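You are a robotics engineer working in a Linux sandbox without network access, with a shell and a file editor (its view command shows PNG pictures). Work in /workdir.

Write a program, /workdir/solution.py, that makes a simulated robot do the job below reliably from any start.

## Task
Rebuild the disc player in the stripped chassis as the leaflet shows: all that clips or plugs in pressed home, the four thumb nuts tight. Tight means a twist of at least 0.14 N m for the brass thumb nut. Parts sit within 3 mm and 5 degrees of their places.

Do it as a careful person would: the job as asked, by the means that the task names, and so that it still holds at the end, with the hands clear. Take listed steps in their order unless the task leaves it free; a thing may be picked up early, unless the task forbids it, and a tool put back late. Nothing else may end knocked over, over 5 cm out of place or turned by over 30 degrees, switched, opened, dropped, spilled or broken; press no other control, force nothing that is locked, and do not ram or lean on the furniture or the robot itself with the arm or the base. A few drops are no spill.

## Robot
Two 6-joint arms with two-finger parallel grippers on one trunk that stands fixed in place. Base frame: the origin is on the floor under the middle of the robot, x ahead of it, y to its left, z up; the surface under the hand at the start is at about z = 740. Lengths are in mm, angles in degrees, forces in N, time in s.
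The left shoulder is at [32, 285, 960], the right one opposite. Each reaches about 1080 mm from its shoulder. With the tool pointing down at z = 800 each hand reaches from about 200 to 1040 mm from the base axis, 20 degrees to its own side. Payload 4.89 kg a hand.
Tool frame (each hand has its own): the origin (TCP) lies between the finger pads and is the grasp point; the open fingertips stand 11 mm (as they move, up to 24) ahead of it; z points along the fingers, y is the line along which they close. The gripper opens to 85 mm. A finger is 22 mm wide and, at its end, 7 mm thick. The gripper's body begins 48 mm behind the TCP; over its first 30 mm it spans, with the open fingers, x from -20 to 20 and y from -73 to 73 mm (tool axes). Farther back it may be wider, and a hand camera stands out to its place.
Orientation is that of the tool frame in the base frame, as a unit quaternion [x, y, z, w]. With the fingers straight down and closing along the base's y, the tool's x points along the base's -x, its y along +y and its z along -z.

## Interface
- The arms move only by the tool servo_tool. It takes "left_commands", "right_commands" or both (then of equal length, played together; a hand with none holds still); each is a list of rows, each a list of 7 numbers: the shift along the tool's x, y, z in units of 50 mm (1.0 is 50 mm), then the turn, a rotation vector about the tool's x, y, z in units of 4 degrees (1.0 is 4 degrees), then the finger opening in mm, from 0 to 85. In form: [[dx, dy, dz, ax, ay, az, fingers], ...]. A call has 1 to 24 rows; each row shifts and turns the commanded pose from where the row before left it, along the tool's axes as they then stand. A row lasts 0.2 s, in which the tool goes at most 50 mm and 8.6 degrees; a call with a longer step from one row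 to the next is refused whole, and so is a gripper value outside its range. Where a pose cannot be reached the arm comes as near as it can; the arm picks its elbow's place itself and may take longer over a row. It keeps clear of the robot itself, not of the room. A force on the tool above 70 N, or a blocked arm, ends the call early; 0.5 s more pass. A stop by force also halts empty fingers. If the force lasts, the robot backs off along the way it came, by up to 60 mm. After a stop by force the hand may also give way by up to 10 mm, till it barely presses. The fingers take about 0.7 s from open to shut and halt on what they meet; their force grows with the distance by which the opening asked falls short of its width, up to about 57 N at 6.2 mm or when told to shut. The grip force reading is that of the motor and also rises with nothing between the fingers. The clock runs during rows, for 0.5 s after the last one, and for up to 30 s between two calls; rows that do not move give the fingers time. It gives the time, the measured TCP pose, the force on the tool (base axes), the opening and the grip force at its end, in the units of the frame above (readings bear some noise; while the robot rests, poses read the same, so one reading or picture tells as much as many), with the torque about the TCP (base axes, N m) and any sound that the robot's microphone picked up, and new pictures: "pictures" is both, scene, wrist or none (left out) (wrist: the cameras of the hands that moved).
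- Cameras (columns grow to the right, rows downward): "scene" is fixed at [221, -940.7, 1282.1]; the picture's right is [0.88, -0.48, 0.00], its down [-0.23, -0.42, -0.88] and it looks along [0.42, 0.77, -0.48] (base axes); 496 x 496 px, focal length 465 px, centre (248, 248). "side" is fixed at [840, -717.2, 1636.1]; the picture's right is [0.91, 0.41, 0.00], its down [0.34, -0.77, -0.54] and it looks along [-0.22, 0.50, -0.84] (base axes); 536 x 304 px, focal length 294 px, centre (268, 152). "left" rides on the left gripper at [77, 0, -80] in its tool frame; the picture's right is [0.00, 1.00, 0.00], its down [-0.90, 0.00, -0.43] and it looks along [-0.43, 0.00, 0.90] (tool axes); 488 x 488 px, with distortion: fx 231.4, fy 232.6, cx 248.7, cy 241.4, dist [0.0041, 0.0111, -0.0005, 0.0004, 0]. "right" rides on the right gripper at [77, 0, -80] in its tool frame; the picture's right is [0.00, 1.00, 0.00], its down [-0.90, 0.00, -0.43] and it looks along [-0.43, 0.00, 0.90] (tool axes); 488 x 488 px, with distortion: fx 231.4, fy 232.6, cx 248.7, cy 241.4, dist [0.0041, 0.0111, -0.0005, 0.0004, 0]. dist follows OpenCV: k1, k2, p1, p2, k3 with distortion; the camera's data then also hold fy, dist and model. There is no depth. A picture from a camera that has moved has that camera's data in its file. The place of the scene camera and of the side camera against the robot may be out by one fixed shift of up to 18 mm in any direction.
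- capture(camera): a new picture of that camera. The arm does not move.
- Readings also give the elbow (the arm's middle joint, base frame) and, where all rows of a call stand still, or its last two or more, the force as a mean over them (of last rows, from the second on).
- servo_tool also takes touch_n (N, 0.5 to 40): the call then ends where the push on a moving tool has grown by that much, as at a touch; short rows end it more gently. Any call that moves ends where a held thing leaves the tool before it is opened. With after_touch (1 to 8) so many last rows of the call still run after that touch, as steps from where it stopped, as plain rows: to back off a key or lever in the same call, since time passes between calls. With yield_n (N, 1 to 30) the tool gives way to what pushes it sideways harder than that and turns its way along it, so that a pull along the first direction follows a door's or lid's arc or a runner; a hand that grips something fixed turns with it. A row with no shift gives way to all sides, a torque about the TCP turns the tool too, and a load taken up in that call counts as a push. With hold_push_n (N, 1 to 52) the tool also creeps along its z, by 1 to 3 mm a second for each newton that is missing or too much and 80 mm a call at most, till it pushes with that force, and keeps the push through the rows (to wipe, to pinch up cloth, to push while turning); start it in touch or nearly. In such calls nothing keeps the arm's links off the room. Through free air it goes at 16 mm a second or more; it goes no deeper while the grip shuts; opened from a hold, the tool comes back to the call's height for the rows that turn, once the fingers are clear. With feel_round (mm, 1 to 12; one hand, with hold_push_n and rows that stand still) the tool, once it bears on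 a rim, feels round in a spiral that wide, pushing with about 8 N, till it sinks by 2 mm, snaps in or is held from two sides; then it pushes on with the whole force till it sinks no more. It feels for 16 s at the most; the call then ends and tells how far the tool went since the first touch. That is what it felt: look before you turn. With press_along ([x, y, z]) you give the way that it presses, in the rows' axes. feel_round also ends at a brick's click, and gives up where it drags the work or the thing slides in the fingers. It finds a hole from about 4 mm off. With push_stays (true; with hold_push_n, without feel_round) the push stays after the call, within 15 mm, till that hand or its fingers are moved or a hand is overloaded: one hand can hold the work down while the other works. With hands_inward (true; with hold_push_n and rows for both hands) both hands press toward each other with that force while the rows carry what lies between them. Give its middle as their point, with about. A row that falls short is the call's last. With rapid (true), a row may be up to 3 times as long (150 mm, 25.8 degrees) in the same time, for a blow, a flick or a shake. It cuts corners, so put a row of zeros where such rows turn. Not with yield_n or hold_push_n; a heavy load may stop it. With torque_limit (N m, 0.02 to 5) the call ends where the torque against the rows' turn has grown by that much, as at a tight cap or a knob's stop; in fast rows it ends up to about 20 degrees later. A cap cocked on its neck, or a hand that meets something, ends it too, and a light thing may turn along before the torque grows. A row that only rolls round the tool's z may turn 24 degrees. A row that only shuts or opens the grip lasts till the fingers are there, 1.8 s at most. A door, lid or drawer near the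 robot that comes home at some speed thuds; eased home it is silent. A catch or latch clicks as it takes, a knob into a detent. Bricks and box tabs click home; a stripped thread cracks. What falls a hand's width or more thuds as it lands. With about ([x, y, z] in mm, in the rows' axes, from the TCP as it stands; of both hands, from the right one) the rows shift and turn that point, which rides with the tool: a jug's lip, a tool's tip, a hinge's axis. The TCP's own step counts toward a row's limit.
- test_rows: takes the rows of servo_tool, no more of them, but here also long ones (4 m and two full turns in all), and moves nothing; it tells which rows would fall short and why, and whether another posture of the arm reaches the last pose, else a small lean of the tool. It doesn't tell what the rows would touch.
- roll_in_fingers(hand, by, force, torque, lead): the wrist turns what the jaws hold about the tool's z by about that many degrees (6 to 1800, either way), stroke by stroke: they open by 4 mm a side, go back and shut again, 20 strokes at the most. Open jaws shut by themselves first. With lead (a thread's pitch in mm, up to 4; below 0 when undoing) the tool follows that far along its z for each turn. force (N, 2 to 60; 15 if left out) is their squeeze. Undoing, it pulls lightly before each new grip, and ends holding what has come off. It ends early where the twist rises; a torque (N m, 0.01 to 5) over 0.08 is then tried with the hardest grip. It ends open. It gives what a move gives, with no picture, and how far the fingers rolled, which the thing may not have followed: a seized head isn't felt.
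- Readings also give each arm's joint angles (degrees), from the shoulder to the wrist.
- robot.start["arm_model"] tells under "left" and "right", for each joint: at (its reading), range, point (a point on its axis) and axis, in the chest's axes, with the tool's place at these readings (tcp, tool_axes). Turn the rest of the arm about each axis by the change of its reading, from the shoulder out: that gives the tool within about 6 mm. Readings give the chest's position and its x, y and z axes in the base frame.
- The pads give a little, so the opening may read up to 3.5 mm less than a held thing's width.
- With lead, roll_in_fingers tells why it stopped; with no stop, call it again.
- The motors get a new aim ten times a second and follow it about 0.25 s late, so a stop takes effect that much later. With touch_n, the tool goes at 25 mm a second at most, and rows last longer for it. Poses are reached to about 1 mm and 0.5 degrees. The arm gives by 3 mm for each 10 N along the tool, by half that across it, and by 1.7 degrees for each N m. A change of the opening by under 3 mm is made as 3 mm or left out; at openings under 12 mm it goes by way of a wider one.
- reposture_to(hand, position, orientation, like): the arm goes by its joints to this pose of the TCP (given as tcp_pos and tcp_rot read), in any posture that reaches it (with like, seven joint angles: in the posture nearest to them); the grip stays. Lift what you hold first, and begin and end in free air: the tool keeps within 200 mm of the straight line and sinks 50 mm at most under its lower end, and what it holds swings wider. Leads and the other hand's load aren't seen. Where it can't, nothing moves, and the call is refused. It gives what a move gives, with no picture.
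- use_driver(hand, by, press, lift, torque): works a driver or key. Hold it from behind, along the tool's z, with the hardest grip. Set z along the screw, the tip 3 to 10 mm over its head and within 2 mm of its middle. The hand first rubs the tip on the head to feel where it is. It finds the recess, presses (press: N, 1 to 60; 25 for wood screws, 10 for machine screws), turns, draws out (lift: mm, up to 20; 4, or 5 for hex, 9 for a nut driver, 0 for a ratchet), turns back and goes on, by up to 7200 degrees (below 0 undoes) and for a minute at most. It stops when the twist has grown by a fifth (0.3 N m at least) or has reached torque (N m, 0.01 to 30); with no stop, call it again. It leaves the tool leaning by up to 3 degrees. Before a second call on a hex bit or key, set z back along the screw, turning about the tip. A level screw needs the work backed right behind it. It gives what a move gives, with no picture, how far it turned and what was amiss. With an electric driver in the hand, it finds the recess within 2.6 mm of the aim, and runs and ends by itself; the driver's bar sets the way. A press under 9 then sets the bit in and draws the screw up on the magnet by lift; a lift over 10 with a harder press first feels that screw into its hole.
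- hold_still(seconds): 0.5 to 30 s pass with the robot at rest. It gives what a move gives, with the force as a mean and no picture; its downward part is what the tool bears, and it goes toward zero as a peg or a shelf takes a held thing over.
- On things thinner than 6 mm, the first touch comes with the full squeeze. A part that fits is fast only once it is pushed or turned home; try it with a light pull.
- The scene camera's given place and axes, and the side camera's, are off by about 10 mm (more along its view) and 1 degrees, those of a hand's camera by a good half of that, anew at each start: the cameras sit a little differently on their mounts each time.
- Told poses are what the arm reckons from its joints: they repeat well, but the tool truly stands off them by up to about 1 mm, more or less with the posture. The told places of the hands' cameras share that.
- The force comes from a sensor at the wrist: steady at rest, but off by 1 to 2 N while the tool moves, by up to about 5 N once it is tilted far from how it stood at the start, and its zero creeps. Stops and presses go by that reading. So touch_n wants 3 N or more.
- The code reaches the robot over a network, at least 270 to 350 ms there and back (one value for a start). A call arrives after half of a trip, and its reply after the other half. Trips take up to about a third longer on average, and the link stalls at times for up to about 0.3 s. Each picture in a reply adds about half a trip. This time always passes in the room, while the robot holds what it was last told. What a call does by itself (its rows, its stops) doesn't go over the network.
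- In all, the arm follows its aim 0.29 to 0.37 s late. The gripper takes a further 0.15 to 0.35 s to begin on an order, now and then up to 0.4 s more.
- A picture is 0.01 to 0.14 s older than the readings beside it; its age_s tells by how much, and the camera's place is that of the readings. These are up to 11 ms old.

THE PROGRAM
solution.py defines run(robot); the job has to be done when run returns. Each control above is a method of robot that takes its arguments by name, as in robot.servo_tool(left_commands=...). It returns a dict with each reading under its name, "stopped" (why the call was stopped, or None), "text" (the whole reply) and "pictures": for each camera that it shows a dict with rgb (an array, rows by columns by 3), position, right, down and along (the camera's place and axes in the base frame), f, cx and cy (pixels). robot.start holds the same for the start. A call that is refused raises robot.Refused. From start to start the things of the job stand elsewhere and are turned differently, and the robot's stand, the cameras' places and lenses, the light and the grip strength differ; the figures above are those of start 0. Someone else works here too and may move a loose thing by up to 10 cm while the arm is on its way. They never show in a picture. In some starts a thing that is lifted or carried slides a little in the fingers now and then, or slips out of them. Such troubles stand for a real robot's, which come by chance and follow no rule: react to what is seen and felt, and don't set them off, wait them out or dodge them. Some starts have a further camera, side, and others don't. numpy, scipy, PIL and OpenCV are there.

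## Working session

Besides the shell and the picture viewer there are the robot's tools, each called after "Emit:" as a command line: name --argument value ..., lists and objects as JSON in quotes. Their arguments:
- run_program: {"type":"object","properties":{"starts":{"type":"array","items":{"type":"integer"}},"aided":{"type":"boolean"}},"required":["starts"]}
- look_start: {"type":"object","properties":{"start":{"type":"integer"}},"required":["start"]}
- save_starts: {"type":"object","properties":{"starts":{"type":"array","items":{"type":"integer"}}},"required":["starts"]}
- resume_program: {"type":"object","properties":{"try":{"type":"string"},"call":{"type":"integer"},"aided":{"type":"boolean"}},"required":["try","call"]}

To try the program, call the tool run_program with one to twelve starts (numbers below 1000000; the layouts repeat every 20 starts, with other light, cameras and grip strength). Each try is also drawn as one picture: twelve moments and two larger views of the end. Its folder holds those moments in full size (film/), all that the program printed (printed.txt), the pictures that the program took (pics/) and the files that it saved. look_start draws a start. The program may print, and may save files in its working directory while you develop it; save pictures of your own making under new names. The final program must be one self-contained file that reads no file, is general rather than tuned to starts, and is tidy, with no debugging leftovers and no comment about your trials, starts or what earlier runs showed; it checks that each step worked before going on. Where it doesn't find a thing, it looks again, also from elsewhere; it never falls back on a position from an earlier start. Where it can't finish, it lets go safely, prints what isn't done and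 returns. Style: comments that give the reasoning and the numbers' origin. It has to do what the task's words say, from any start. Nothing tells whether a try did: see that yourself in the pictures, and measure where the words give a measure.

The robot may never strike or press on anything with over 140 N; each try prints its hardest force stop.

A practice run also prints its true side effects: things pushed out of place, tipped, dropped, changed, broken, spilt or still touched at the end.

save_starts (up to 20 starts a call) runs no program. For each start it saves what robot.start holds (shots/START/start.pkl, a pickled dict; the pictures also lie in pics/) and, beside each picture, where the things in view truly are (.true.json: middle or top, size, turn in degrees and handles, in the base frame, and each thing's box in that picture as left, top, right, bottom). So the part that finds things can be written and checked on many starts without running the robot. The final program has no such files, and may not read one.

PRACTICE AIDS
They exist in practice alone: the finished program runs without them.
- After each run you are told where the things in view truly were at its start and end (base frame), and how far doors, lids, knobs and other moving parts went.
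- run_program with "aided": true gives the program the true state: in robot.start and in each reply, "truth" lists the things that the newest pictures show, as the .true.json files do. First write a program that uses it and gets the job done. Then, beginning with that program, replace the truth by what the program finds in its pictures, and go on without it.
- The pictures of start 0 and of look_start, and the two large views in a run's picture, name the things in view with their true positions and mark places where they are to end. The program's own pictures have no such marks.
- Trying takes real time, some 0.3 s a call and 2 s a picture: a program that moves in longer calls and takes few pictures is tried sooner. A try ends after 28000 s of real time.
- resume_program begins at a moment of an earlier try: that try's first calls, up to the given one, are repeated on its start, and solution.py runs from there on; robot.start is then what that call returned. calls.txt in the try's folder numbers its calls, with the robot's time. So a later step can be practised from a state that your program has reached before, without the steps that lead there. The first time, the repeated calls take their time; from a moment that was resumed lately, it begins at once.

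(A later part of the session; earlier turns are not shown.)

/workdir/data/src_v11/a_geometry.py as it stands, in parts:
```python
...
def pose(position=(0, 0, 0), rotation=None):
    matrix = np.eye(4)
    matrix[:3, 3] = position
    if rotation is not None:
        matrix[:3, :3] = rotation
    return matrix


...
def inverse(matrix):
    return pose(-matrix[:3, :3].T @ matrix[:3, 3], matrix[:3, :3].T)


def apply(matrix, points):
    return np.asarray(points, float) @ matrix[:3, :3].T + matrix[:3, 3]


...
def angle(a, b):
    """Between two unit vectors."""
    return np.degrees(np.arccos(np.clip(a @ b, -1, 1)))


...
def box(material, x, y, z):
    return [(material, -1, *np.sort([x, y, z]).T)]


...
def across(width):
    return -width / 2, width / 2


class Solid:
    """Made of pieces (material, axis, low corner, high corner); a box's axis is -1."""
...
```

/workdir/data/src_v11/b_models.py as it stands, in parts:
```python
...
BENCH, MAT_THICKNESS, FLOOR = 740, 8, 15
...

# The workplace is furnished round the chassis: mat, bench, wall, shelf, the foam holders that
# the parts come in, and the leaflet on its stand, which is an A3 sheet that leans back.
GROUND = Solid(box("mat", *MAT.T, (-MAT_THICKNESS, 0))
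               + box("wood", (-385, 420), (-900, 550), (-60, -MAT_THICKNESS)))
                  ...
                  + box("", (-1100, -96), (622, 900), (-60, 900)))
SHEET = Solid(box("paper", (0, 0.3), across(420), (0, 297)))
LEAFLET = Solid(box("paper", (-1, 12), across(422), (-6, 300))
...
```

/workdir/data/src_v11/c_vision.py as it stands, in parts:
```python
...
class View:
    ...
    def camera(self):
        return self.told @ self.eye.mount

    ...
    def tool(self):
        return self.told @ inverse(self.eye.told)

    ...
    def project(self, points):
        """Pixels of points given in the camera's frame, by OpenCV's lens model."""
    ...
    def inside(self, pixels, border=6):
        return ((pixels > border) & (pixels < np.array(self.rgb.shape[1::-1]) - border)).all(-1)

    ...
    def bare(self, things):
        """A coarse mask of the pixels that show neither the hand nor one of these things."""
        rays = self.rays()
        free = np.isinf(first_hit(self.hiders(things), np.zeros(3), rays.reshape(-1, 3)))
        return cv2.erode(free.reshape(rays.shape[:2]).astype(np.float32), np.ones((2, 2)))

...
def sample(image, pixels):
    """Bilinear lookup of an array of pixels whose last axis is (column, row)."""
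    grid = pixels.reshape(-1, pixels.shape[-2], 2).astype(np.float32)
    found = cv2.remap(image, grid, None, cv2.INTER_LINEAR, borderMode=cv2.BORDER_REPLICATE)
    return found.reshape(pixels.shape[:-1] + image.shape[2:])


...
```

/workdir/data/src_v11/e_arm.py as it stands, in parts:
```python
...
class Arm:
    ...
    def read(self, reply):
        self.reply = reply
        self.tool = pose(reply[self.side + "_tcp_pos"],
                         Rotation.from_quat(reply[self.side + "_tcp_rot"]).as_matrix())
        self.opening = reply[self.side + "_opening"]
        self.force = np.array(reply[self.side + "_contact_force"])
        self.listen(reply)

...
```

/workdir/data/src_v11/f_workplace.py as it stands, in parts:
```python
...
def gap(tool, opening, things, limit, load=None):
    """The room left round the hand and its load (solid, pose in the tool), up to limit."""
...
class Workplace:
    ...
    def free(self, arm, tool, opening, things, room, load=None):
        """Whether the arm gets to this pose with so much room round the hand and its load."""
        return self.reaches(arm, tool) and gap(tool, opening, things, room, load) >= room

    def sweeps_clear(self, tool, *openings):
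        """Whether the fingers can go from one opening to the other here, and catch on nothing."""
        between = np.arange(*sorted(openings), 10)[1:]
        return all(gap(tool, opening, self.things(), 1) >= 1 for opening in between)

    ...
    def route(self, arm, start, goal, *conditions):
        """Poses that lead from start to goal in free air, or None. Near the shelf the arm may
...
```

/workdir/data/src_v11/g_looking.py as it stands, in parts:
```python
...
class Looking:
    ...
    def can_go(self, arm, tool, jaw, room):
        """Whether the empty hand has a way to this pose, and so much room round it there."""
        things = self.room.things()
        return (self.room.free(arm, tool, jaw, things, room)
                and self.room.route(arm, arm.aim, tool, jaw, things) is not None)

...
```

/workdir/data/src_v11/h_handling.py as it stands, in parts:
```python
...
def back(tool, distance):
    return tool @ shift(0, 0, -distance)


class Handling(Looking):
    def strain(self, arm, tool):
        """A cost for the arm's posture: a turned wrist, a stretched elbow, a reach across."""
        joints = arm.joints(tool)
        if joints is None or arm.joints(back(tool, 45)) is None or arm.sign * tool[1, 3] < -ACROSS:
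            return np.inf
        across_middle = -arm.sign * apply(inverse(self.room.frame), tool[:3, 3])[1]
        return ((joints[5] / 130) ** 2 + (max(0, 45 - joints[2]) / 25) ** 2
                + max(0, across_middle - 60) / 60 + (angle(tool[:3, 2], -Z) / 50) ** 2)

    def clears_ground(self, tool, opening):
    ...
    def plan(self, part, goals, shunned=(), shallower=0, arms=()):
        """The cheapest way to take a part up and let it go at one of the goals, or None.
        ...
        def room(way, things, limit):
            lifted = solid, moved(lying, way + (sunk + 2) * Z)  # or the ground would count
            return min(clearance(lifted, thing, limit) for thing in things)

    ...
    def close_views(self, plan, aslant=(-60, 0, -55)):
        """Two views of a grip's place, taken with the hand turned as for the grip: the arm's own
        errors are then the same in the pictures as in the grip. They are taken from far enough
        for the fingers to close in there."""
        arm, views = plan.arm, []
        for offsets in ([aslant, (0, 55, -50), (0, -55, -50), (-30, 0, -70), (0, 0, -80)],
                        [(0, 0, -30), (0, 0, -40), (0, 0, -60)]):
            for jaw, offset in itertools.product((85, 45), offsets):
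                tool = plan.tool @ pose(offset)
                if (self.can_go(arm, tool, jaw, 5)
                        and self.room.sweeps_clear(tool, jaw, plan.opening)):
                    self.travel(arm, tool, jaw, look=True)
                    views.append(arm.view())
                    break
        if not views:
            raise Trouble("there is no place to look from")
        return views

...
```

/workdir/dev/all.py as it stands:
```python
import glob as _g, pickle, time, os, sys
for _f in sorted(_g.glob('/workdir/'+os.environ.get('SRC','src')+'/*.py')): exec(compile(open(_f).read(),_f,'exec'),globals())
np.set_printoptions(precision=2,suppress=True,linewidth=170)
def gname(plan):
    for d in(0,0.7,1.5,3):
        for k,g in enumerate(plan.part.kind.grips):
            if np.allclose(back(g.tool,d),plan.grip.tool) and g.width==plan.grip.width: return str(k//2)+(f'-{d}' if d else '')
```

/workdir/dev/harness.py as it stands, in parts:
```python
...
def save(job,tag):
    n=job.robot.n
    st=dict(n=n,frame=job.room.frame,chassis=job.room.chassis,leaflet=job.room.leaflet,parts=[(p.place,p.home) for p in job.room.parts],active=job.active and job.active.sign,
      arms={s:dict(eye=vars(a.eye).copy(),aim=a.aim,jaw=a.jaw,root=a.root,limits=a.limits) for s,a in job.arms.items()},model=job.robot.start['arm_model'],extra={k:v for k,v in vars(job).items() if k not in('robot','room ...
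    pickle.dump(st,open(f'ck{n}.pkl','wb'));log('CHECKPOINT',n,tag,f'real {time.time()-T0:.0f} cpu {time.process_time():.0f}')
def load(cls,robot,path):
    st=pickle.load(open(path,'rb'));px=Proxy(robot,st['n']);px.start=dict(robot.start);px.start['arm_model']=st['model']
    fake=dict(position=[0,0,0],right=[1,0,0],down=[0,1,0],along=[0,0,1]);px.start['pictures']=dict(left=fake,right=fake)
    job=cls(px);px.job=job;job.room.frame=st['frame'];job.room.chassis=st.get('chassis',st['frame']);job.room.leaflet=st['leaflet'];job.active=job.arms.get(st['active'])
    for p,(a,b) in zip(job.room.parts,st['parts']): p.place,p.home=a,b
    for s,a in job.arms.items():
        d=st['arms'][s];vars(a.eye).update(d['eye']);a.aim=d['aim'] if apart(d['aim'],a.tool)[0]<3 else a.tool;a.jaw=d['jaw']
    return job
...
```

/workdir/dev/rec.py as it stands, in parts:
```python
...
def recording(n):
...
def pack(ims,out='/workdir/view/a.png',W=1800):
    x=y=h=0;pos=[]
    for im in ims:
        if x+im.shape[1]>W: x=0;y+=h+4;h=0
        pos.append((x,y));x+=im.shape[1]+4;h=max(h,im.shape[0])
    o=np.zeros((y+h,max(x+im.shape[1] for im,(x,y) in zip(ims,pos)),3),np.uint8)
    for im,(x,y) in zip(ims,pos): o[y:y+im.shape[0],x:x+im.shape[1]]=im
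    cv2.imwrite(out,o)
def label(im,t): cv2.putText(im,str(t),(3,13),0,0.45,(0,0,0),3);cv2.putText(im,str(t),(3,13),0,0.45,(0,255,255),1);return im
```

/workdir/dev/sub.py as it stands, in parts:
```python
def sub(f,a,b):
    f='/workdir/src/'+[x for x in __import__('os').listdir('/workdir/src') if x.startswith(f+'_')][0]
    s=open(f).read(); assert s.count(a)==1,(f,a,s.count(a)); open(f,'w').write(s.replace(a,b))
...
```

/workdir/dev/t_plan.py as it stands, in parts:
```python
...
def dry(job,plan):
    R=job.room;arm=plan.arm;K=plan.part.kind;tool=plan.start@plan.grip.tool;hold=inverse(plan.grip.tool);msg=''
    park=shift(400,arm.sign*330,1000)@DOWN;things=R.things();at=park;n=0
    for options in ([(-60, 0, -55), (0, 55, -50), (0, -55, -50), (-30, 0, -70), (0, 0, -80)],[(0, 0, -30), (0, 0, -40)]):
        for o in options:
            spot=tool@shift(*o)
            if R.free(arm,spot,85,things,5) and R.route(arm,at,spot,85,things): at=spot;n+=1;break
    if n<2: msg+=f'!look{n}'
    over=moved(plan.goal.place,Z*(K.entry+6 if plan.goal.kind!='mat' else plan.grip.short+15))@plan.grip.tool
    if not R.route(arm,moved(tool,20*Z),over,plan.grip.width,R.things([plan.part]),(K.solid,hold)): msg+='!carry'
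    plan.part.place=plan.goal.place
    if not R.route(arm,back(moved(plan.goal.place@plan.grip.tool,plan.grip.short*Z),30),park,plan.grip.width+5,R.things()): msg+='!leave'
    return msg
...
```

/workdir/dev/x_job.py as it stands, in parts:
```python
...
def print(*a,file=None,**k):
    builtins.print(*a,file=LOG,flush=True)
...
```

```bash
cd /workdir && python3 -c "
from PIL import Image
import glob
fs=[f'runs/060_start188/pics/{n}_right.png' for n in (389,390,391,398)]
ims=[Image.open(f) for f in fs]
W=Image.new('RGB',(976,976))
for i,im in enumerate(ims): W.paste(im,((i%2)*488,(i//2)*488))
W.save('view/cloth4.png')
"
```

```text
(no output)
```

View /workdir/view/cloth4.png

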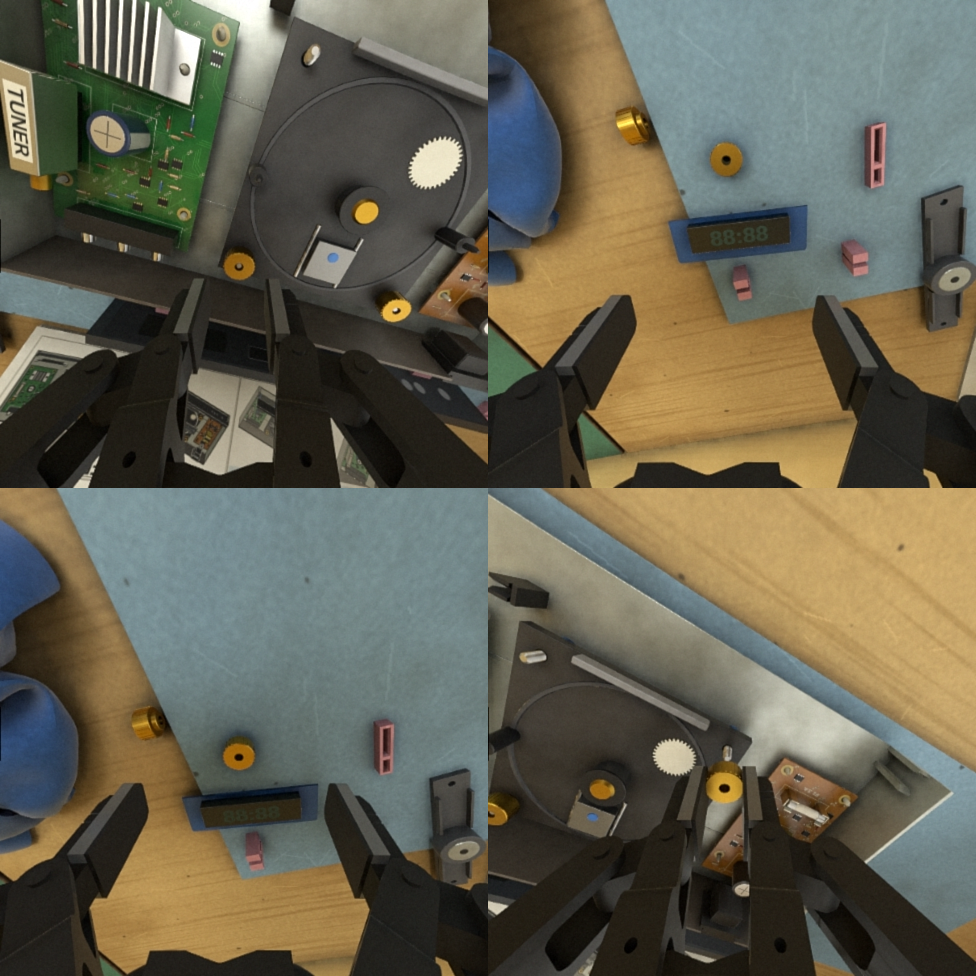

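```bash
cd /workdir && python3 -c "
from PIL import Image
import glob, json
ns=(415,416,424,428,429,430)
fs=[f'runs/060_start188/pics/{n}_right.png' for n in ns]
ims=[Image.open(f) for f in fs]
W=Image.new('RGB',(488*3,976))
for i,im in enumerate(ims): W.paste(im,((i%3)*488,(i//3)*488))
W.save('view/cloth5.png')
for n in ns:
    j=json.load(open(f'runs/060_start188/pics/{n}_right.json')); print(n,j['position'],j['along'])
"; cat src/i_fitting.py
```

```text
415 [654.7, -517.9, 878.3] [0.0211, 0.2823, -0.9591]
416 [658.2, -455.9, 899.6] [0.0204, 0.2812, -0.9595]
424 [506.2, -364.9, 804.9] [0.9436, 0.0029, -0.3311]
428 [484.9, -365.5, 795.4] [0.9437, 0.0031, -0.3306]
429 [615.1, -360.1, 912.4] [0.4171, -0.1098, -0.9022]
430 [557.4, -345.0, 887.0] [0.4184, -0.1102, -0.9016]
# ---------------------------------------------------------------------------------------------
# Putting parts in
# ---------------------------------------------------------------------------------------------

TIGHT = 0.2  # N m: the task's 0.14 and a margin for the wrist sensor's noise
PITCH = 0.8  # the studs are M5


class Fitting(Handling):
    def carrier(self, step):
        return next((part for part in self.room.parts if part.kind.name == step.carrier), None)

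    def seat(self, step):
        carrier = self.carrier(step)
        return (carrier.place if carrier else self.room.chassis) @ pose(step.seat)

    def see_seat(self, step, views, others):
        """Corrects the poses of the chassis and of the part's carrier by views of the seat."""
        room, carrier = self.room, self.carrier(step)
        things = [each for each in others if each[0] not in (GROUND, CHASSIS)]
        for shifts, turns, reach in (((1, 1, 0.3), 0.2, 8), ((5, 5, 0.3), 1, 24)):
            freedom = leeway(LEVEL, shifts, (0.02, 0.02, turns))
            place, worth = fit(CHASSIS, room.chassis, views, freedom, things, reach)
            if worth > 0.3:
                break
        else:
            raise Trouble("the chassis is not where it was")
        room.move_chassis(place)
        if carrier:
            solid, freedom = carrier.kind.solid, leeway(LEVEL, (0.5, 0.5, 0.3), (0.02, 0.02, 0.15))
            things = [each for each in others if each[0] not in (GROUND, solid)]
            carrier.place, _ = fit(solid, carrier.place, views, freedom, things, 6)

    def blind(self, plan):
        """Whether the hand's own view of the seat would mislead: from over the panel it shows
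        only the far wall, and from a leaning tool it is too flat to tell distances."""
        return plan.part.kind.solid is PANEL or angle(plan.arm.tool[:3, 2], -Z) > 30

    def line_up(self, step, plan):
        """Brings a held part just over its seat or holder. Returns the tool's pose for having the
        part right in it."""
        arm, kind, goal = plan.arm, plan.part.kind, plan.goal
        view = self.bring_over(plan, goal.place, kind.entry + 14)
        if goal.kind == "seat":
            if not self.blind(plan):
                held = kind.solid, view.tool @ plan.hold
                self.see_seat(step, [view], self.room.things(but=[plan.part]) + [held])
            goal.place = kind.nearest(self.seat(step), goal.place)
        seated = kind.nearest(goal.place, arm.tool @ plan.hold) @ inverse(plan.hold)
        over = moved(seated, Z * (kind.entry + 2.5))
        arm.move([over], stride=5, touch_n=6)
        arm.settle(over, (0.4, 0.4, 1.5))
        return seated

    def find_wall(self, arm, seat, hold):
        """The panel has 0.6 mm to spare at either end, and pivots in the fingers if one lands on
        a side wall. So one end is dipped between the walls (44 mm high, their ribs 30) and slid
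        along until it meets its own; then the other end follows. Returns the seat as felt."""
        end, along = shift(0, PANEL.size[1] / 2, 0), seat[:3, 1]
        tipped = seat @ shift(0, 0, 37) @ end @ turn(X, -2.5) @ inverse(end) @ inverse(hold)
        inside = moved(tipped, -5 * along)
        arm.move([moved(inside, 11 * Z), inside], stride=3, touch_n=5)
        if arm.move([moved(tipped, 6 * along)], stride=0.7, touch_n=4):
            raise Trouble("the side wall was not felt")
        seat = moved(seat, along * (along @ (arm.tool - tipped)[:3, 3]))
        arm.move([seat @ shift(0, 0.2, 37) @ inverse(hold)], stride=2)
        arm.settle(seat @ shift(0, -0.6, 36) @ inverse(hold), (0.4, 0.4, 2), yaw=0.12)
        return seat @ shift(0, -0.6, 0)

    def sink(self, arm, seated, entry, rest, end, force):
        """Lowers a held part toward end over its seat. Where it sticks it gets a push, and then
        feels round for the way in. Tells whether it got down to about rest over its seat, or so
        near that a slide in the fingers may be the cause: feeling on would drag the chassis."""
        mark, idle, near = np.inf, 0, rest + np.clip(entry / 2 - rest, 2, 6)
        for action in itertools.islice(itertools.cycle("lpf"), 15):
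            if action == "l":
                arm.lower(arm.tool[2, 3] - seated[2, 3] - end)
            elif action == "p" or not idle:
                arm.push(force)
            else:
                arm.push(force, feel_round=3)
            height = arm.tool[2, 3] - seated[2, 3]
            mark, idle = (height, 0) if height < mark - 2 else (mark, idle + 1)
            if height < rest + 2 or (height < near and idle) or idle > 5:
                break
        return height < near

    def insert(self, step, plan):
        """Takes the held part down to its clips, its thread or its seat. Returns the tool's pose
        with the part right home."""
        arm, kind, short = plan.arm, plan.part.kind, plan.grip.short
        force = 20 if kind.solid is FUSE else 10  # it would roll off its clips if only laid on them
        for _ in range(2):
            seated = self.line_up(step, plan)
            # Fingers that cannot follow stop at the same height however deep they hold the part.
            deeper = max(0, (seated @ plan.hold @ plan.grip.tool - seated)[2, 3])
            rest = max(short and short + deeper, kind.catch * (plan.goal.kind == "seat"))
            if kind.solid is PANEL:  # once well between its ribs, it is safe to let go
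                seat = self.find_wall(arm, seated @ plan.hold, plan.hold)
                seated, rest = seat @ inverse(plan.hold), 5
            if self.sink(arm, seated, kind.entry, rest, short - 2 if short else -4, force):
                drag = (arm.tool - seated)[:3, 3] * (1, 1, 0)
                if plan.goal.kind != "seat" or np.linalg.norm(drag) < 2.5:
                    return seated
                # Feeling round has dragged the loose chassis along, or has let the narrow bridge
                # down beside a peg.
                if kind.solid is not BRIDGE:
                    self.room.move_chassis(moved(self.room.chassis, drag))
                    return moved(seated, drag)
            rise = seated[2, 3] + kind.entry + 14 - arm.tool[2, 3]
            arm.move([moved(arm.aim, rise * Z)], stride=8)
        raise Trouble("it does not go in")

    def press(self, arm, forces, lowest):
        """Raises the push step by step until a clip snaps: the jolt that follows is about twice
        the push. Gives up where the tool sinks below lowest, as when the fingers slide."""
        snaps = arm.snaps
        for force in forces:
            arm.push(force)
            if arm.snaps > snaps or arm.tool[2, 3] < lowest or arm.reply["stopped"]:
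                break

    def press_top(self, arm, part, forces):
        """Presses on a part with the tips of the shut fingers, then draws back to look."""
        things = self.room.things(but=[part])
        tools = [part.place @ grip.tool for grip in grips(*part.kind.top, 0)]
        tool = min(tools, key=lambda each: (self.strain(arm, each) + apart(each, arm.aim)[1] / 90
                                            - gap(each, 0, things, 2)))
        over = moved(tool, Z * (part.kind.catch + 7))
        self.travel(arm, moved(over, 12 * Z), 0)
        arm.move([over], stride=5, touch_n=5)
        arm.settle(over, (0.8, 0.8, 2))
        if not arm.lower(part.kind.catch + 10):
            raise Lost("it is not felt at its seat")
        self.press(arm, forces, tool[2, 3] - 2)
        arm.move([moved(arm.aim, (10 + 0.45 * arm.force[2]) * Z)])  # the arm first unbends
        arm.move([moved(arm.aim, 20 * Z)], 50, rest=1, look=True)

    def see_seated(self, step, plan, up):
        """How far over its seat the camera now shows a part, which may be as much as up."""
        part, solid = plan.part, plan.part.kind.solid
        edge_on = self.blind(plan) or solid is DISPLAY
        views = self.overview(plan.arm, part.place) if edge_on else [plan.arm.view()]
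        with contextlib.suppress(Trouble):
            self.see_seat(step, views, self.room.things())
            part.place = part.kind.nearest(self.seat(step), part.place)
        lean, others = min(2, 60 / solid.extent), self.room.things(but=[part])[1:]
        freedom = leeway(upright_at(solid, part.place), (0.5, 0.5, 1.5), [lean] * 3)
        place, worth = max((fit(solid, moved(part.place, height * Z), views, freedom, others, 8)
                            for height in np.arange(0, up + 1, 3.0)), key=second)
        # The display and the switch are thin enough to slip down beside their guides.
        for aside in (-6 * X, 6 * X) if solid in (DISPLAY, SWITCH) else ():
            freedom = leeway(pose(solid.centre), (0.7, 0.7, 0.3), (0.3, 4, 1))
            beside, worth_beside = fit(solid, part.place @ pose(aside), views, freedom, others)
            if worth_beside > worth + 0.03:
                part.place = beside
                raise Lost("it stands beside its seat")
        if worth < 0.18:  # a black part against the dark notch still gets 0.25
            raise Lost("it does not show at its seat")
        return (apply(place, solid.centre) - apply(part.place, solid.centre))[2]

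    def screw_on(self, plan):
        """Runs a nut down its stud, some six turns. It is tight when a further try at the full
        twist hardly turns it."""
        arm, seated = plan.arm, plan.part.place @ plan.grip.tool  # however the nut sits in the grip
        arm.roll(450, TIGHT, PITCH)
        plan.hold = None
        for _ in range(7):
            # Once the thread has taken, the fingers stay at one height and let the nut sink
            # between them. They creep as they roll, so they are set back each time.
            upright = swing(arm.tool[:3, 2], -Z) @ arm.tool
            level = pose(seated[:3, 3] + plan.grip.short * Z, upright[:3, :3])
            if arm.opening < plan.grip.width:
                arm.move([], plan.grip.width + 9, rest=2)
            arm.move([level], stride=2, touch_n=5)
            arm.settle(level, (0.8, 0.8, 0.7))
            tight, degrees = arm.roll(900, TIGHT, PITCH / 100)  # with no lead, no stop is told
            if degrees < 15:
                break
        arm.move([back(arm.aim, 30)], stride=10, look=True)
        return tight

    def put_in(self, step, plan):
        """Seats the held part, and presses or screws it home. What clips in is home when it has
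        been heard to snap; the rest when it shows at the height of its seat."""
        arm, part, kind = plan.arm, plan.part, plan.part.kind
        short, snaps = plan.grip.short, arm.snaps
        seated = self.insert(step, plan)
        part.place = seated @ plan.hold
        if kind.solid is NUT:
            tight = self.screw_on(plan)
            part.home = self.see_seated(step, plan, kind.catch) < 2.5 and tight
            if not part.home:
                raise Stuck("it did not come tight on its seat")
            return
        if not short and arm.snaps == snaps:
            # Over about 40 N the fingers slide; what merely drops in gets one light push.
            self.press(arm, range(10, 35, 6) if kind.catch else [10], seated[2, 3] - 1.5)
        self.let_go(plan)
        # Push fits take up to 45 N; what was pressed in the grip goes on from where that ended.
        forces = range(8 if short else 28, 53, 4) if kind.catch else [10, 20]
        for presses_left in range(5 if kind.top else 0, -1, -1):
            highest = max(kind.catch or 6, short)
            height = 0 if arm.snaps > snaps else self.see_seated(step, plan, highest)
            part.home = arm.snaps > snaps if kind.catch else height < 2.5
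            if part.home:
                return
            if presses_left:
                self.press_top(arm, part, forces)
        part.place = moved(part.place, height * Z)
        raise Trouble("it did not go home")
```

View /workdir/view/cloth5.png

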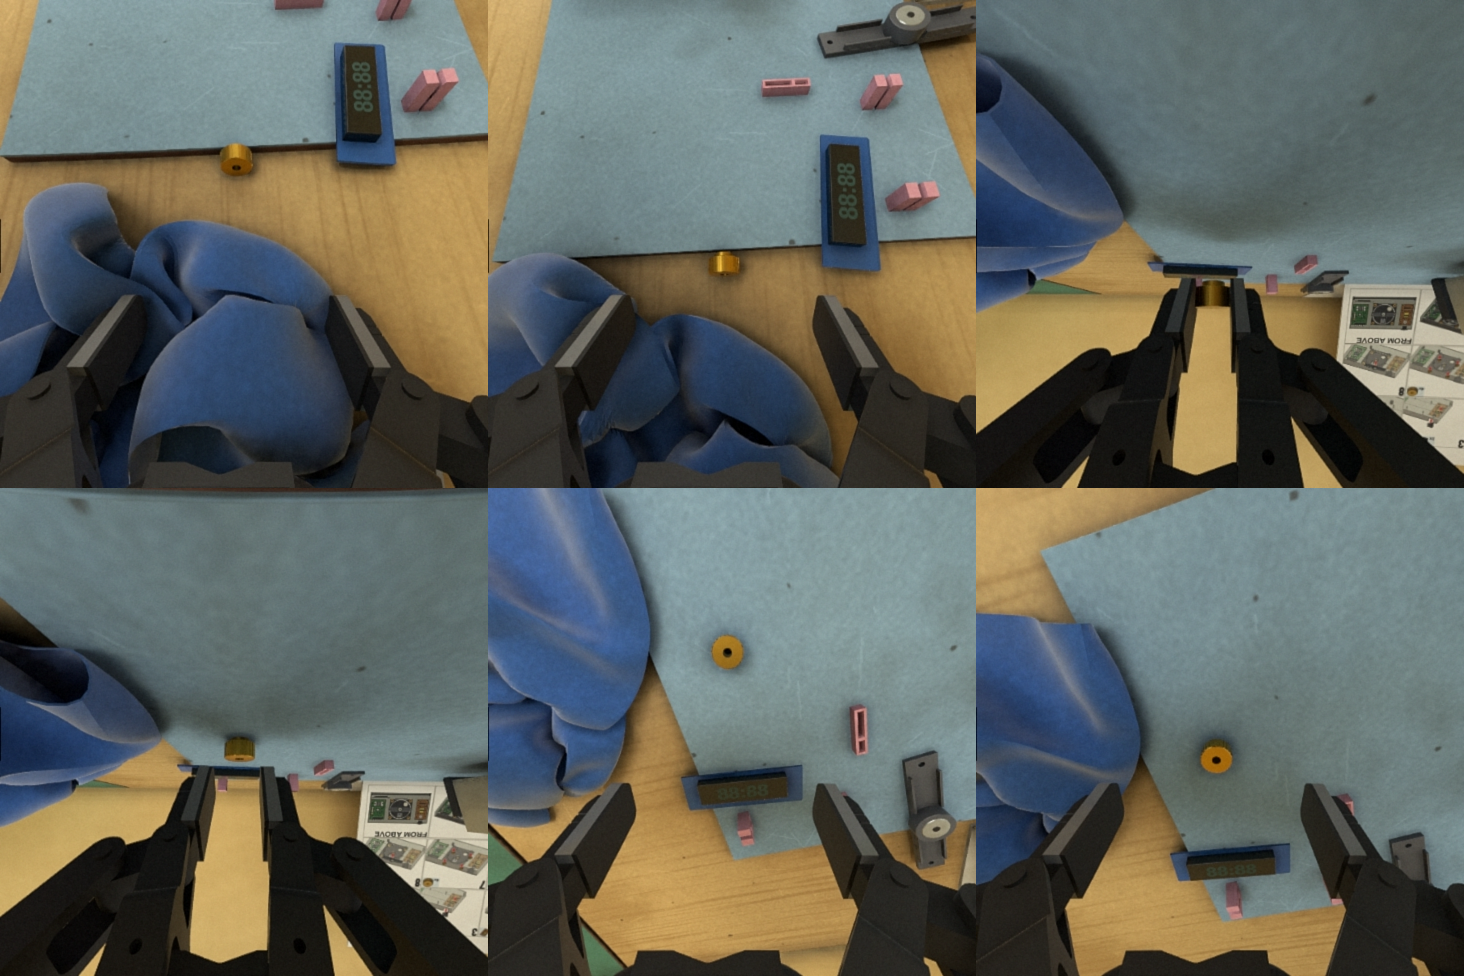

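```bash
cd /workdir && cat dev/sub.py && grep -n "can_go" src/*.py && python3 - <<'E'
import json,glob,numpy as np
# the cloth's true extent relative to the chassis in all saved starts
rows=[]
for d in sorted(glob.glob('shots/*')):
    T={}
    for f in glob.glob(d+'/pics/*.true.json'):
        j=json.load(open(f))
        for t in (j if isinstance(j,list) else j.get('things',j)):
            if isinstance(t,dict): T[t.get('name')]=t
    names=[n for n in T if n and ('cloth' in n or 'rag' in n or 'chassis' in n)]
    if len(rows)<2: print(d,list(T)); print([T[n] for n in names])
    rows.append(1)
E
```

```text
def sub(f,a,b):
    f='/workdir/src/'+[x for x in __import__('os').listdir('/workdir/src') if x.startswith(f+'_')][0]
    s=open(f).read(); assert s.count(a)==1,(f,a,s.count(a)); open(f,'w').write(s.replace(a,b))
def between(f,a,z,b):
    f='/workdir/src/'+[x for x in __import__('os').listdir('/workdir/src') if x.startswith(f+'_')][0]
    s=open(f).read(); assert s.count(a)==1,(f,a,s.count(a)); i=s.index(a); j=s.index(z,i+1) if z else len(s); open(f,'w').write(s[:i]+b+s[j:])
src/g_looking.py:40:    def can_go(self, arm, tool, jaw, room):
src/g_looking.py:64:            if shown and self.can_go(arm, tool, jaw, 8):
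src/h_handling.py:243:                if (self.can_go(arm, tool, jaw, 5)
shots/0 ['stripped player chassis', 'mains switch block', 'blue rubber damper', 'black disc drive', 'blue display board', 'black front panel', 'brown mains board', 'green decoder board', 'white ceramic fuse', 'finned cooler', 'tuner module', 'brass thumb nut']
[{'name': 'stripped player chassis', 'centre': [577.0, -75.0, 777.0], 'size': [361.0, 200.0, 59.0], 'yaw': -90.0, 'tilt': 0, 'foot_top_z': [748.0, 807.0], 'box': [-9, 10, 208, 224]}]
shots/1 ['stripped player chassis', 'mains switch block', 'blue rubber damper', 'black disc drive', 'blue display board', 'black front panel', 'brown mains board', 'green decoder board', 'white ceramic fuse', 'finned cooler', 'tuner module', 'brass thumb nut']
[{'name': 'stripped player chassis', 'centre': [577.0, -75.0, 777.0], 'size': [361.0, 200.0, 59.0], 'yaw': -90.0, 'tilt': 0, 'foot_top_z': [748.0, 807.0], 'box': [-7, 23, 216, 218]}]
```

```bash
cd /workdir && python3 - <<'E'
exec(open('dev/sub.py').read())
sub('b','''# The workplace is furnished round the chassis: mat, bench, wall, shelf, the foam holders that
# the parts come in, and the leaflet on its stand, which is an A3 sheet that leans back.
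''','''# The workplace is furnished round the chassis: mat, bench, wall, shelf, a crumpled cloth, the
# leaflet on its stand, which is an A3 sheet that leans back, and the parts' foam holders.
''')
sub('b','''SHEET = Solid(''','''CLOTH = Solid(box("", (-150, 120), (-645, -490), (-MAT_THICKNESS, 40)))
SHEET = Solid(''')
sub('f','''    def sweeps_clear(self''','''    def brushes_cloth(self, tool, opening):
        """The cloth gives way, so it bars no grip; but a hand that goes through it drags it."""
        return gap(tool, opening, [(CLOTH, self.frame)], 1) < 1

    def sweeps_clear(self''')
sub('h','''        """A cost for the arm's posture: a turned wrist, a stretched elbow, a reach across."""''',
'''        """A cost for the arm's posture: a turned wrist, a stretched elbow, a reach across, a
        leaning tool, a hand on the cloth."""''')
sub('h','''(angle(tool[:3, 2], -Z) / 50) ** 2)''','''(angle(tool[:3, 2], -Z) / 50) ** 2
                + self.room.brushes_cloth(tool, 40))''')
sub('h','''                tool = plan.tool @ pose(offset)
                if (self.can_go(arm, tool, jaw, 5)
''','''                tool = plan.tool @ pose(offset)
                if any(offset[:2]) and self.room.brushes_cloth(tool, jaw):
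                    continue
                if (self.can_go(arm, tool, jaw, 5)
''')
E
cp dev/t_plan.py /tmp/t_plan_cloth.py && python3 - <<'E'
s=open('/tmp/t_plan_cloth.py').read()
s=s.replace("            if R.free(arm,spot,85,things,5) and R.route(arm,at,spot,85,things): at=spot;n+=1;break",
"            if R.brushes_cloth(spot,85):\n                msg+=f'!cloth{o}'.replace(' ','')\n                if any(o[:2]): continue\n            if R.free(arm,spot,85,things,5) and R.route(arm,at,spot,85,things): at=spot;n+=1;break")
s=s.replace("    if n<2: msg","    if R.brushes_cloth(tool,plan.opening): msg+=f'!gripcloth{gap(tool,plan.opening,[(CLOTH,R.frame)],1):.0f}'\n    if R.brushes_cloth(plan.goal.place@plan.grip.tool,plan.opening): msg+='!endcloth'\n    if n<2: msg")
open('/tmp/t_plan_cloth.py','w').write(s)
E
nproc; (for n in $(seq 20 39); do echo $n; done) | xargs -P 4 -n 5 python3 /tmp/t_plan_cloth.py | sort -n > /tmp/plan_new.txt; diff <(sed 's/ [0-9]*s / /' /tmp/plan_base.txt | sort -n) <(sed 's/ [0-9]*s / /' /tmp/plan_new.txt)
```

```text
2
1c1
< 0  tune:r1h4.1>r0s2.0 damp:l8m7.6>l7m2.4>l0s1.0 disp:r4m6.9>r3s3.0
---
> 0  tune:r1h4.1!cloth(-60,0,-55)>r0s2.0 damp:l8m7.6>l7m2.4>l0s1.0 disp:r4m6.9>r3s3.0
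5,6c5,6
< 4  swit:l6m1.4>l0s2.4 tune:r1h2.7>r0s2.0 damp:l8m7.6>l7m2.5>l0s0.9 damp:l11m8.1>l7m2.8>l0s1.0 disp:r3s3.5
< 5  tune:r1h3.2>r0s2.0 disp:r4m7.0>r3s3.0
---
> 4  swit:l6m1.4>l0s2.4 tune:r1h2.7>r0s2.0 damp:l8m7.6>l7m2.5>l0s0.9 damp:l11m8.1>l7m2.8>l0s1.0 disp:r3s4.5!cloth(-60,0,-55)!gripcloth-6
> 5  tune:r1h3.2!cloth(-60,0,-55)>r0s2.0 disp:r4m7.0>r3s4.0!cloth(-60,0,-55)!gripcloth-4
8,11c8,11
< 7  fuse:l8m4.3>l0s2.3 tune:r1h3.4>r0s2.0 disp:r4m7.3>r3s3.0
< 8  swit:l7m2.2>l0s1.4 fuse:l2s3.4 tune:r1h3.3>r0s2.0 nut:r1m0.8>r0s1.0 disp:r3s4.3
< 9  damp:l4m1.4>l0s0.9 damp:l8m7.6>l7m3.3>l0s1.0 disp:r3s3.8
< 10  tune:r1h3.4>r0s2.0 damp:l8m7.6>l7m2.8>l0s1.0 brid:r13m1.1>r0s1.5 disp:r4m7.2>r3s3.0
---
> 7  fuse:l8m4.3>l0s2.3 tune:r1h3.4!cloth(-60,0,-55)>r0s2.0 nut:r0s2.3!cloth(0,0,-30) disp:r4m7.3>r3s3.0
> 8  swit:l7m2.2>l0s1.4 fuse:l2s3.4 tune:r1h3.6!cloth(-60,0,-55)>r0s2.0 nut:r1m0.8!gripcloth0>r0s1.0 disp:r3s4.3
> 9  damp:l4m1.4>l0s0.9 damp:l8m7.6>l7m3.3>l0s1.0 disp:r3s3.8!cloth(-60,0,-55)
> 10  tune:r1h3.4!cloth(-60,0,-55)>r0s2.0 damp:l8m7.6>l7m2.8>l0s1.0 brid:r13m1.1>r0s1.5 disp:r4m7.2>r3s3.0
13c13
< 12  tune:r1h3.8>r0s2.0 disp:r4m7.1>r3s3.0
---
> 12  tune:r1h3.8>r0s2.0 disp:r4m7.1>r3s4.0!cloth(-60,0,-55)!gripcloth-4
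17c17
< 16  fuse:lNones2.1>l5m2.1>l0s2.3 tune:r1h2.9>r0s2.0
---
> 16  fuse:lNones2.8>l5m2.1>l0s2.3 tune:r1h2.9>r0s2.0
19c19
< 18  tune:r1h3.3>r0s2.0 damp:l11m8.1>l7m2.8>l0s1.0 disp:r3s3.9
---
> 18  tune:r1h3.3>r0s2.0 damp:l11m8.1>l7m2.8>l0s1.0 disp:r3s3.9!cloth(-60,0,-55)
```

```bash
cd /workdir && sed -n 1,80p dev/rec.py && grep -n "class View" -A45 src/c_vision.py | head -90 && grep -n "class Relief" -A60 src/d_search.py | head -90
```

```text
exec(open('/workdir/dev/all.py').read())
def recording(n):
    D=pickle.load(open(f'/workdir/data/s{n}.pkl','rb'));E={};V={'left':[],'right':[]}
    for tag,h,p,g,T in D['log']:
        if h not in E: E[h]=Eye(inverse(T)@told_place(p))
        v=View(p,E[h],g);v.tag=tag;v.T=T;V[h].append(v)
    f=f'/workdir/data/cal{n}.pkl'
    if os.path.exists(f):
        c=pickle.load(open(f,'rb'));D['frame']=c['frame']
        for h in E: E[h].mount=c[h];find_cast(E[h],V[h],D['frame'])
    return D,E,V
def overlay(v,items,k=1.,gain=1.4,crop=None,size=None):
    """items: (solid, world pose[, things])"""
    P=[]
    for it in items:
        e=v.edges(it[0],it[1],it[2] if len(it)>2 else (),2) if it[1] is not None else Edges(v,it[0],inverse(v.eye.on_tool),[],2,1)
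        if len(e): P.append(e.pixels)
    P=np.vstack(P) if P else np.zeros((0,2))
    lo,hi=np.array([0,0]),np.array([488,488])
    if crop and len(P): lo=np.maximum(P.min(0)-crop,0).astype(int);hi=np.minimum(P.max(0)+crop,487).astype(int)
    if size: k=size/(hi-lo).max()
    im=cv2.resize(np.ascontiguousarray(v.rgb[lo[1]:hi[1],lo[0]:hi[0],::-1]),None,fx=k,fy=k,interpolation=cv2.INTER_CUBIC);im=(255*(im/255.)**(1/gain)).astype(np.uint8)
    for p in (P-lo+.5)*k-.5: cv2.circle(im,tuple(np.rint(p*8).astype(int).tolist()),5,(255,0,255),-1,cv2.LINE_AA,3)
    return np.ascontiguousarray(im[::-1,::-1])
def pack(ims,out='/workdir/view/a.png',W=1800):
    x=y=h=0;pos=[]
    for im in ims:
        if x+im.shape[1]>W: x=0;y+=h+4;h=0
        pos.append((x,y));x+=im.shape[1]+4;h=max(h,im.shape[0])
    o=np.zeros((y+h,max(x+im.shape[1] for im,(x,y) in zip(ims,pos)),3),np.uint8)
    for im,(x,y) in zip(ims,pos): o[y:y+im.shape[0],x:x+im.shape[1]]=im
    cv2.imwrite(out,o)
def label(im,t): cv2.putText(im,str(t),(3,13),0,0.45,(0,0,0),3);cv2.putText(im,str(t),(3,13),0,0.45,(0,255,255),1);return im
5:class View:
6-    """One picture of a hand camera."""
7-
8-    COARSE = 4  # pixels to a cell of the masks
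9-
10-    def __init__(self, picture, eye, opening):
11-        self.eye, self.opening, self.cache = eye, opening, {}
12-        self.focal = np.array([picture["f"], picture.get("fy", picture["f"])])
13-        self.centre = np.array([picture["cx"], picture["cy"]])
14-        self.dist = picture.get("dist", np.zeros(5))
15-        self.told = told_place(picture)
16-        self.rgb = picture["rgb"]
17-        self.smooth = cv2.GaussianBlur(self.rgb.astype(np.uint16) * 256, (0, 0), 0.6)
18-        # Most of any picture is mat, bench or chassis, which are about equally bright.
19-        below_fingers = self.rgb[len(self.rgb) // 3::4, ::4]
20-        self.brightness = np.percentile(np.log(below_fingers + 4.0).mean(2), 62)
21-
22-    @property
23-    def camera(self):
24-        return self.told @ self.eye.mount
25-
26-    @property
27-    def tool(self):
28-        return self.told @ inverse(self.eye.told)
29-
30-    def hiders(self, things):
31-        """The hand and these things, in the camera's frame."""
32-        from_base = inverse(self.camera)
33-        return ([(hand(round(self.opening)), inverse(self.eye.on_tool))]
34-                + [(solid, from_base @ place) for solid, place in things])
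35-
36-    def edges(self, solid, place, things, reach):
37-        spacing = np.clip(round(solid.extent / 20) / 2 + 0.5, 1, 3)
38-        return Edges(self, solid, inverse(self.camera) @ place, self.hiders(things), reach, spacing)
39-
40-    def known_edges(self, solid, place):
41-        """The edges of a thing whose pose is known; they are asked for over and over."""
42-        key = solid, place.tobytes()
43-        if key not in self.cache:
44-            self.cache[key] = self.edges(solid, place, (), 1)
45-        return self.cache[key]
46-
47-    def project(self, points):
48-        """Pixels of points given in the camera's frame, by OpenCV's lens model."""
49-        depth = np.maximum(points[..., 2], 1e-3)
50-        x, y = np.clip(points[..., 0] / depth, -2, 2), np.clip(points[..., 1] / depth, -2, 2)
69:class Relief:
70-    """Edges and colours at each cell of a grid over the bench, level by level, as the mean of
71-    all views that see the cell. What really lies at a level agrees between views; the rest
72-    smears out. area holds the grid's corners in the frame, whose z is the mat's top."""
73-
74-    LEVEL, SIDES, RIM = 4, 12, 40  # mm between levels; directions of edges; spare cells all round
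75-    BARRED = -15000  # less than a template's 122 points can make up
76-
77-    def __init__(self, views, frame, area, things, cell=2):
78-        self.frame, self.corner, self.cell, self.cache = frame, np.array(area[0], float), cell, {}
79-        self.size = tuple(((np.array(area[1]) - area[0]) // cell).astype(int).tolist())
80-        self.cells = np.dstack(np.meshgrid(*map(np.arange, self.size))) * cell + self.corner
81-        self.maps = [self.flatten(view, things) for view in views]
82-
83-    def flatten(self, view, things):
84-        """A view laid out on the mat's plane: edge direction (doubled, so that its sign drops
85-        out), tones, and whether the pixel is of use. Also the camera's place over that plane."""
86-        camera = inverse(self.frame) @ view.camera
87-        x, y = (start + self.cell * np.arange(-self.RIM, count + self.RIM, 0.5)
88-                for start, count in zip(self.corner, self.size))
89-        seen = apply(inverse(camera), np.dstack([*np.meshgrid(x, y), np.zeros((len(y), len(x)))]))
90-        pixels = view.project(seen)
91-        usable = (sample(view.bare(things), pixels / view.COARSE)
92-                  * view.inside(pixels, 2) * (seen[..., 2] > 30))
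93-        tones = view.tones(seen)
94-        gx, gy = (cv2.Sobel(tones, cv2.CV_32F, k, 1 - k) / 8 for k in (1, 0))
95-        edge = np.dstack([(gx * gx - gy * gy).sum(2), 2 * (gx * gy).sum(2)])
96-        strength = np.sqrt(np.linalg.norm(edge, axis=2, keepdims=True)) + 1e-6
97-        edge = cv2.GaussianBlur(edge / (strength * (strength + 0.06)), (0, 0), 1.0)
98-        layers = np.dstack([edge, tones, np.ones_like(usable)]) * usable[..., None]
99-        return np.ascontiguousarray(layers[::2, ::2], np.float32), camera[:3, 3]
100-
101-    def layer(self, level, what):
102-        """The evidence at a level, in hundredths, for a material or an edge's direction."""
103-        if level not in self.cache:
104-            stack = []
105-            for layers, eye in self.maps:
106-                # A higher plane's picture is the mat's, shrunk toward the point under the camera.
107-                scale = eye[2] / max(eye[2] - level * self.LEVEL, 1)
108-                foot = (eye[:2] - self.corner) / self.cell
109-                stack.append(cv2.warpAffine(
110-                    layers, np.c_[scale * np.eye(2), foot * (1 - scale) + self.RIM], self.size,
111-                    flags=cv2.INTER_LINEAR | cv2.WARP_INVERSE_MAP))
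112-            stack = np.array(stack)
113-            total, whole = stack.sum(0), stack[..., 5:] > 0.99
114-            tones, count = np.sort(np.where(whole, stack[..., 2:5], 9), axis=0), whole.sum(0)[None]
115-            # The median of the views' tones leaves glare out.
116-            median = (np.take_along_axis(tones, np.maximum(count - 1, 0) // 2, 0)
117-                      + np.take_along_axis(tones, count // 2, 0))[0] / 2
118-            edge = total[..., :2] / (total[..., 5:] + 0.5)
119-            self.cache[level] = edge, median, count[0, ..., 0] > 0
120-        if (level, what) not in self.cache:
121-            edge, tones, seen = self.cache[level]
122-            if what in TONES:
123-                found = tone_match(tones, what) * seen
124-            else:
125-                phase = 2 * np.pi * what / self.SIDES
126-                found = edge @ np.float32([-np.cos(phase), -np.sin(phase)])
127-            self.cache[level, what] = np.rint(100 * found).astype(np.int16)
128-        return self.cache[level, what]
129-
```

```bash
cd /workdir && cat > /tmp/t_cl.py <<'E'
exec(open('/workdir/dev/rec.py').read())
ims=[]
for n in (20,24,28,33):
    D,E,V=recording(n);F=D['frame']
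    xs=np.arange(-220,220,1.);ys=np.arange(-700,-400,1.)
    G=np.dstack(np.meshgrid(xs,ys))
    vs=[v for v in V['right'] if apply(inverse(F),v.camera[:3,3])[1]<-250]
    hs=np.arange(-8,60,3.);cost=[];col=[]
    for h in hs:
        P=apply(F,np.dstack([G,np.full(G.shape[:2],h)]));S=[];W=[]
        for v in vs:
            c=apply(inverse(v.camera),P);px=v.project(c)
            w=sample(v.bare([]),px/v.COARSE)*v.inside(px,2)*(c[...,2]>30)>0.99
            im=cv2.remap(v.rgb,px[...,0].astype('f4'),px[...,1].astype('f4'),cv2.INTER_LINEAR).astype('f4')
            S.append(np.log(im+4)-v.brightness);W.append(w)
        S=np.array(S);W=np.array(W)[...,None].astype('f4');k=W.sum(0)
        m=(S*W).sum(0)/np.maximum(k,1);var=(((S-m)**2*W).sum(0)/np.maximum(k-1,1)).sum(2)+ (k[...,0]<2)*1
        cost.append(cv2.GaussianBlur(np.sqrt(var).astype('f4'),(0,0),5));col.append(m)
    b=np.argmin(cost,0);C=np.take_along_axis(np.array(col),b[None,...,None],0)[0]
    im=np.clip(np.exp(C)*130,0,255).astype('u1')[...,::-1].copy()
    hm=cv2.applyColorMap((b*255/len(hs)).astype('u1'),cv2.COLORMAP_JET)
    for I in (im,hm):
        for x in range(-200,220,50): cv2.line(I,(x+220,0),(x+220,300),(255,255,255) if x==0 else (90,90,90),1)
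        for y in range(-700,-400,50): cv2.line(I,(0,y+700),(440,y+700),(255,255,255) if y==-500 else (90,90,90),1)
    ims+= [label(im,n),hm]
pack(ims)
E
python3 /tmp/t_cl.py
```

```text
(no output)
```

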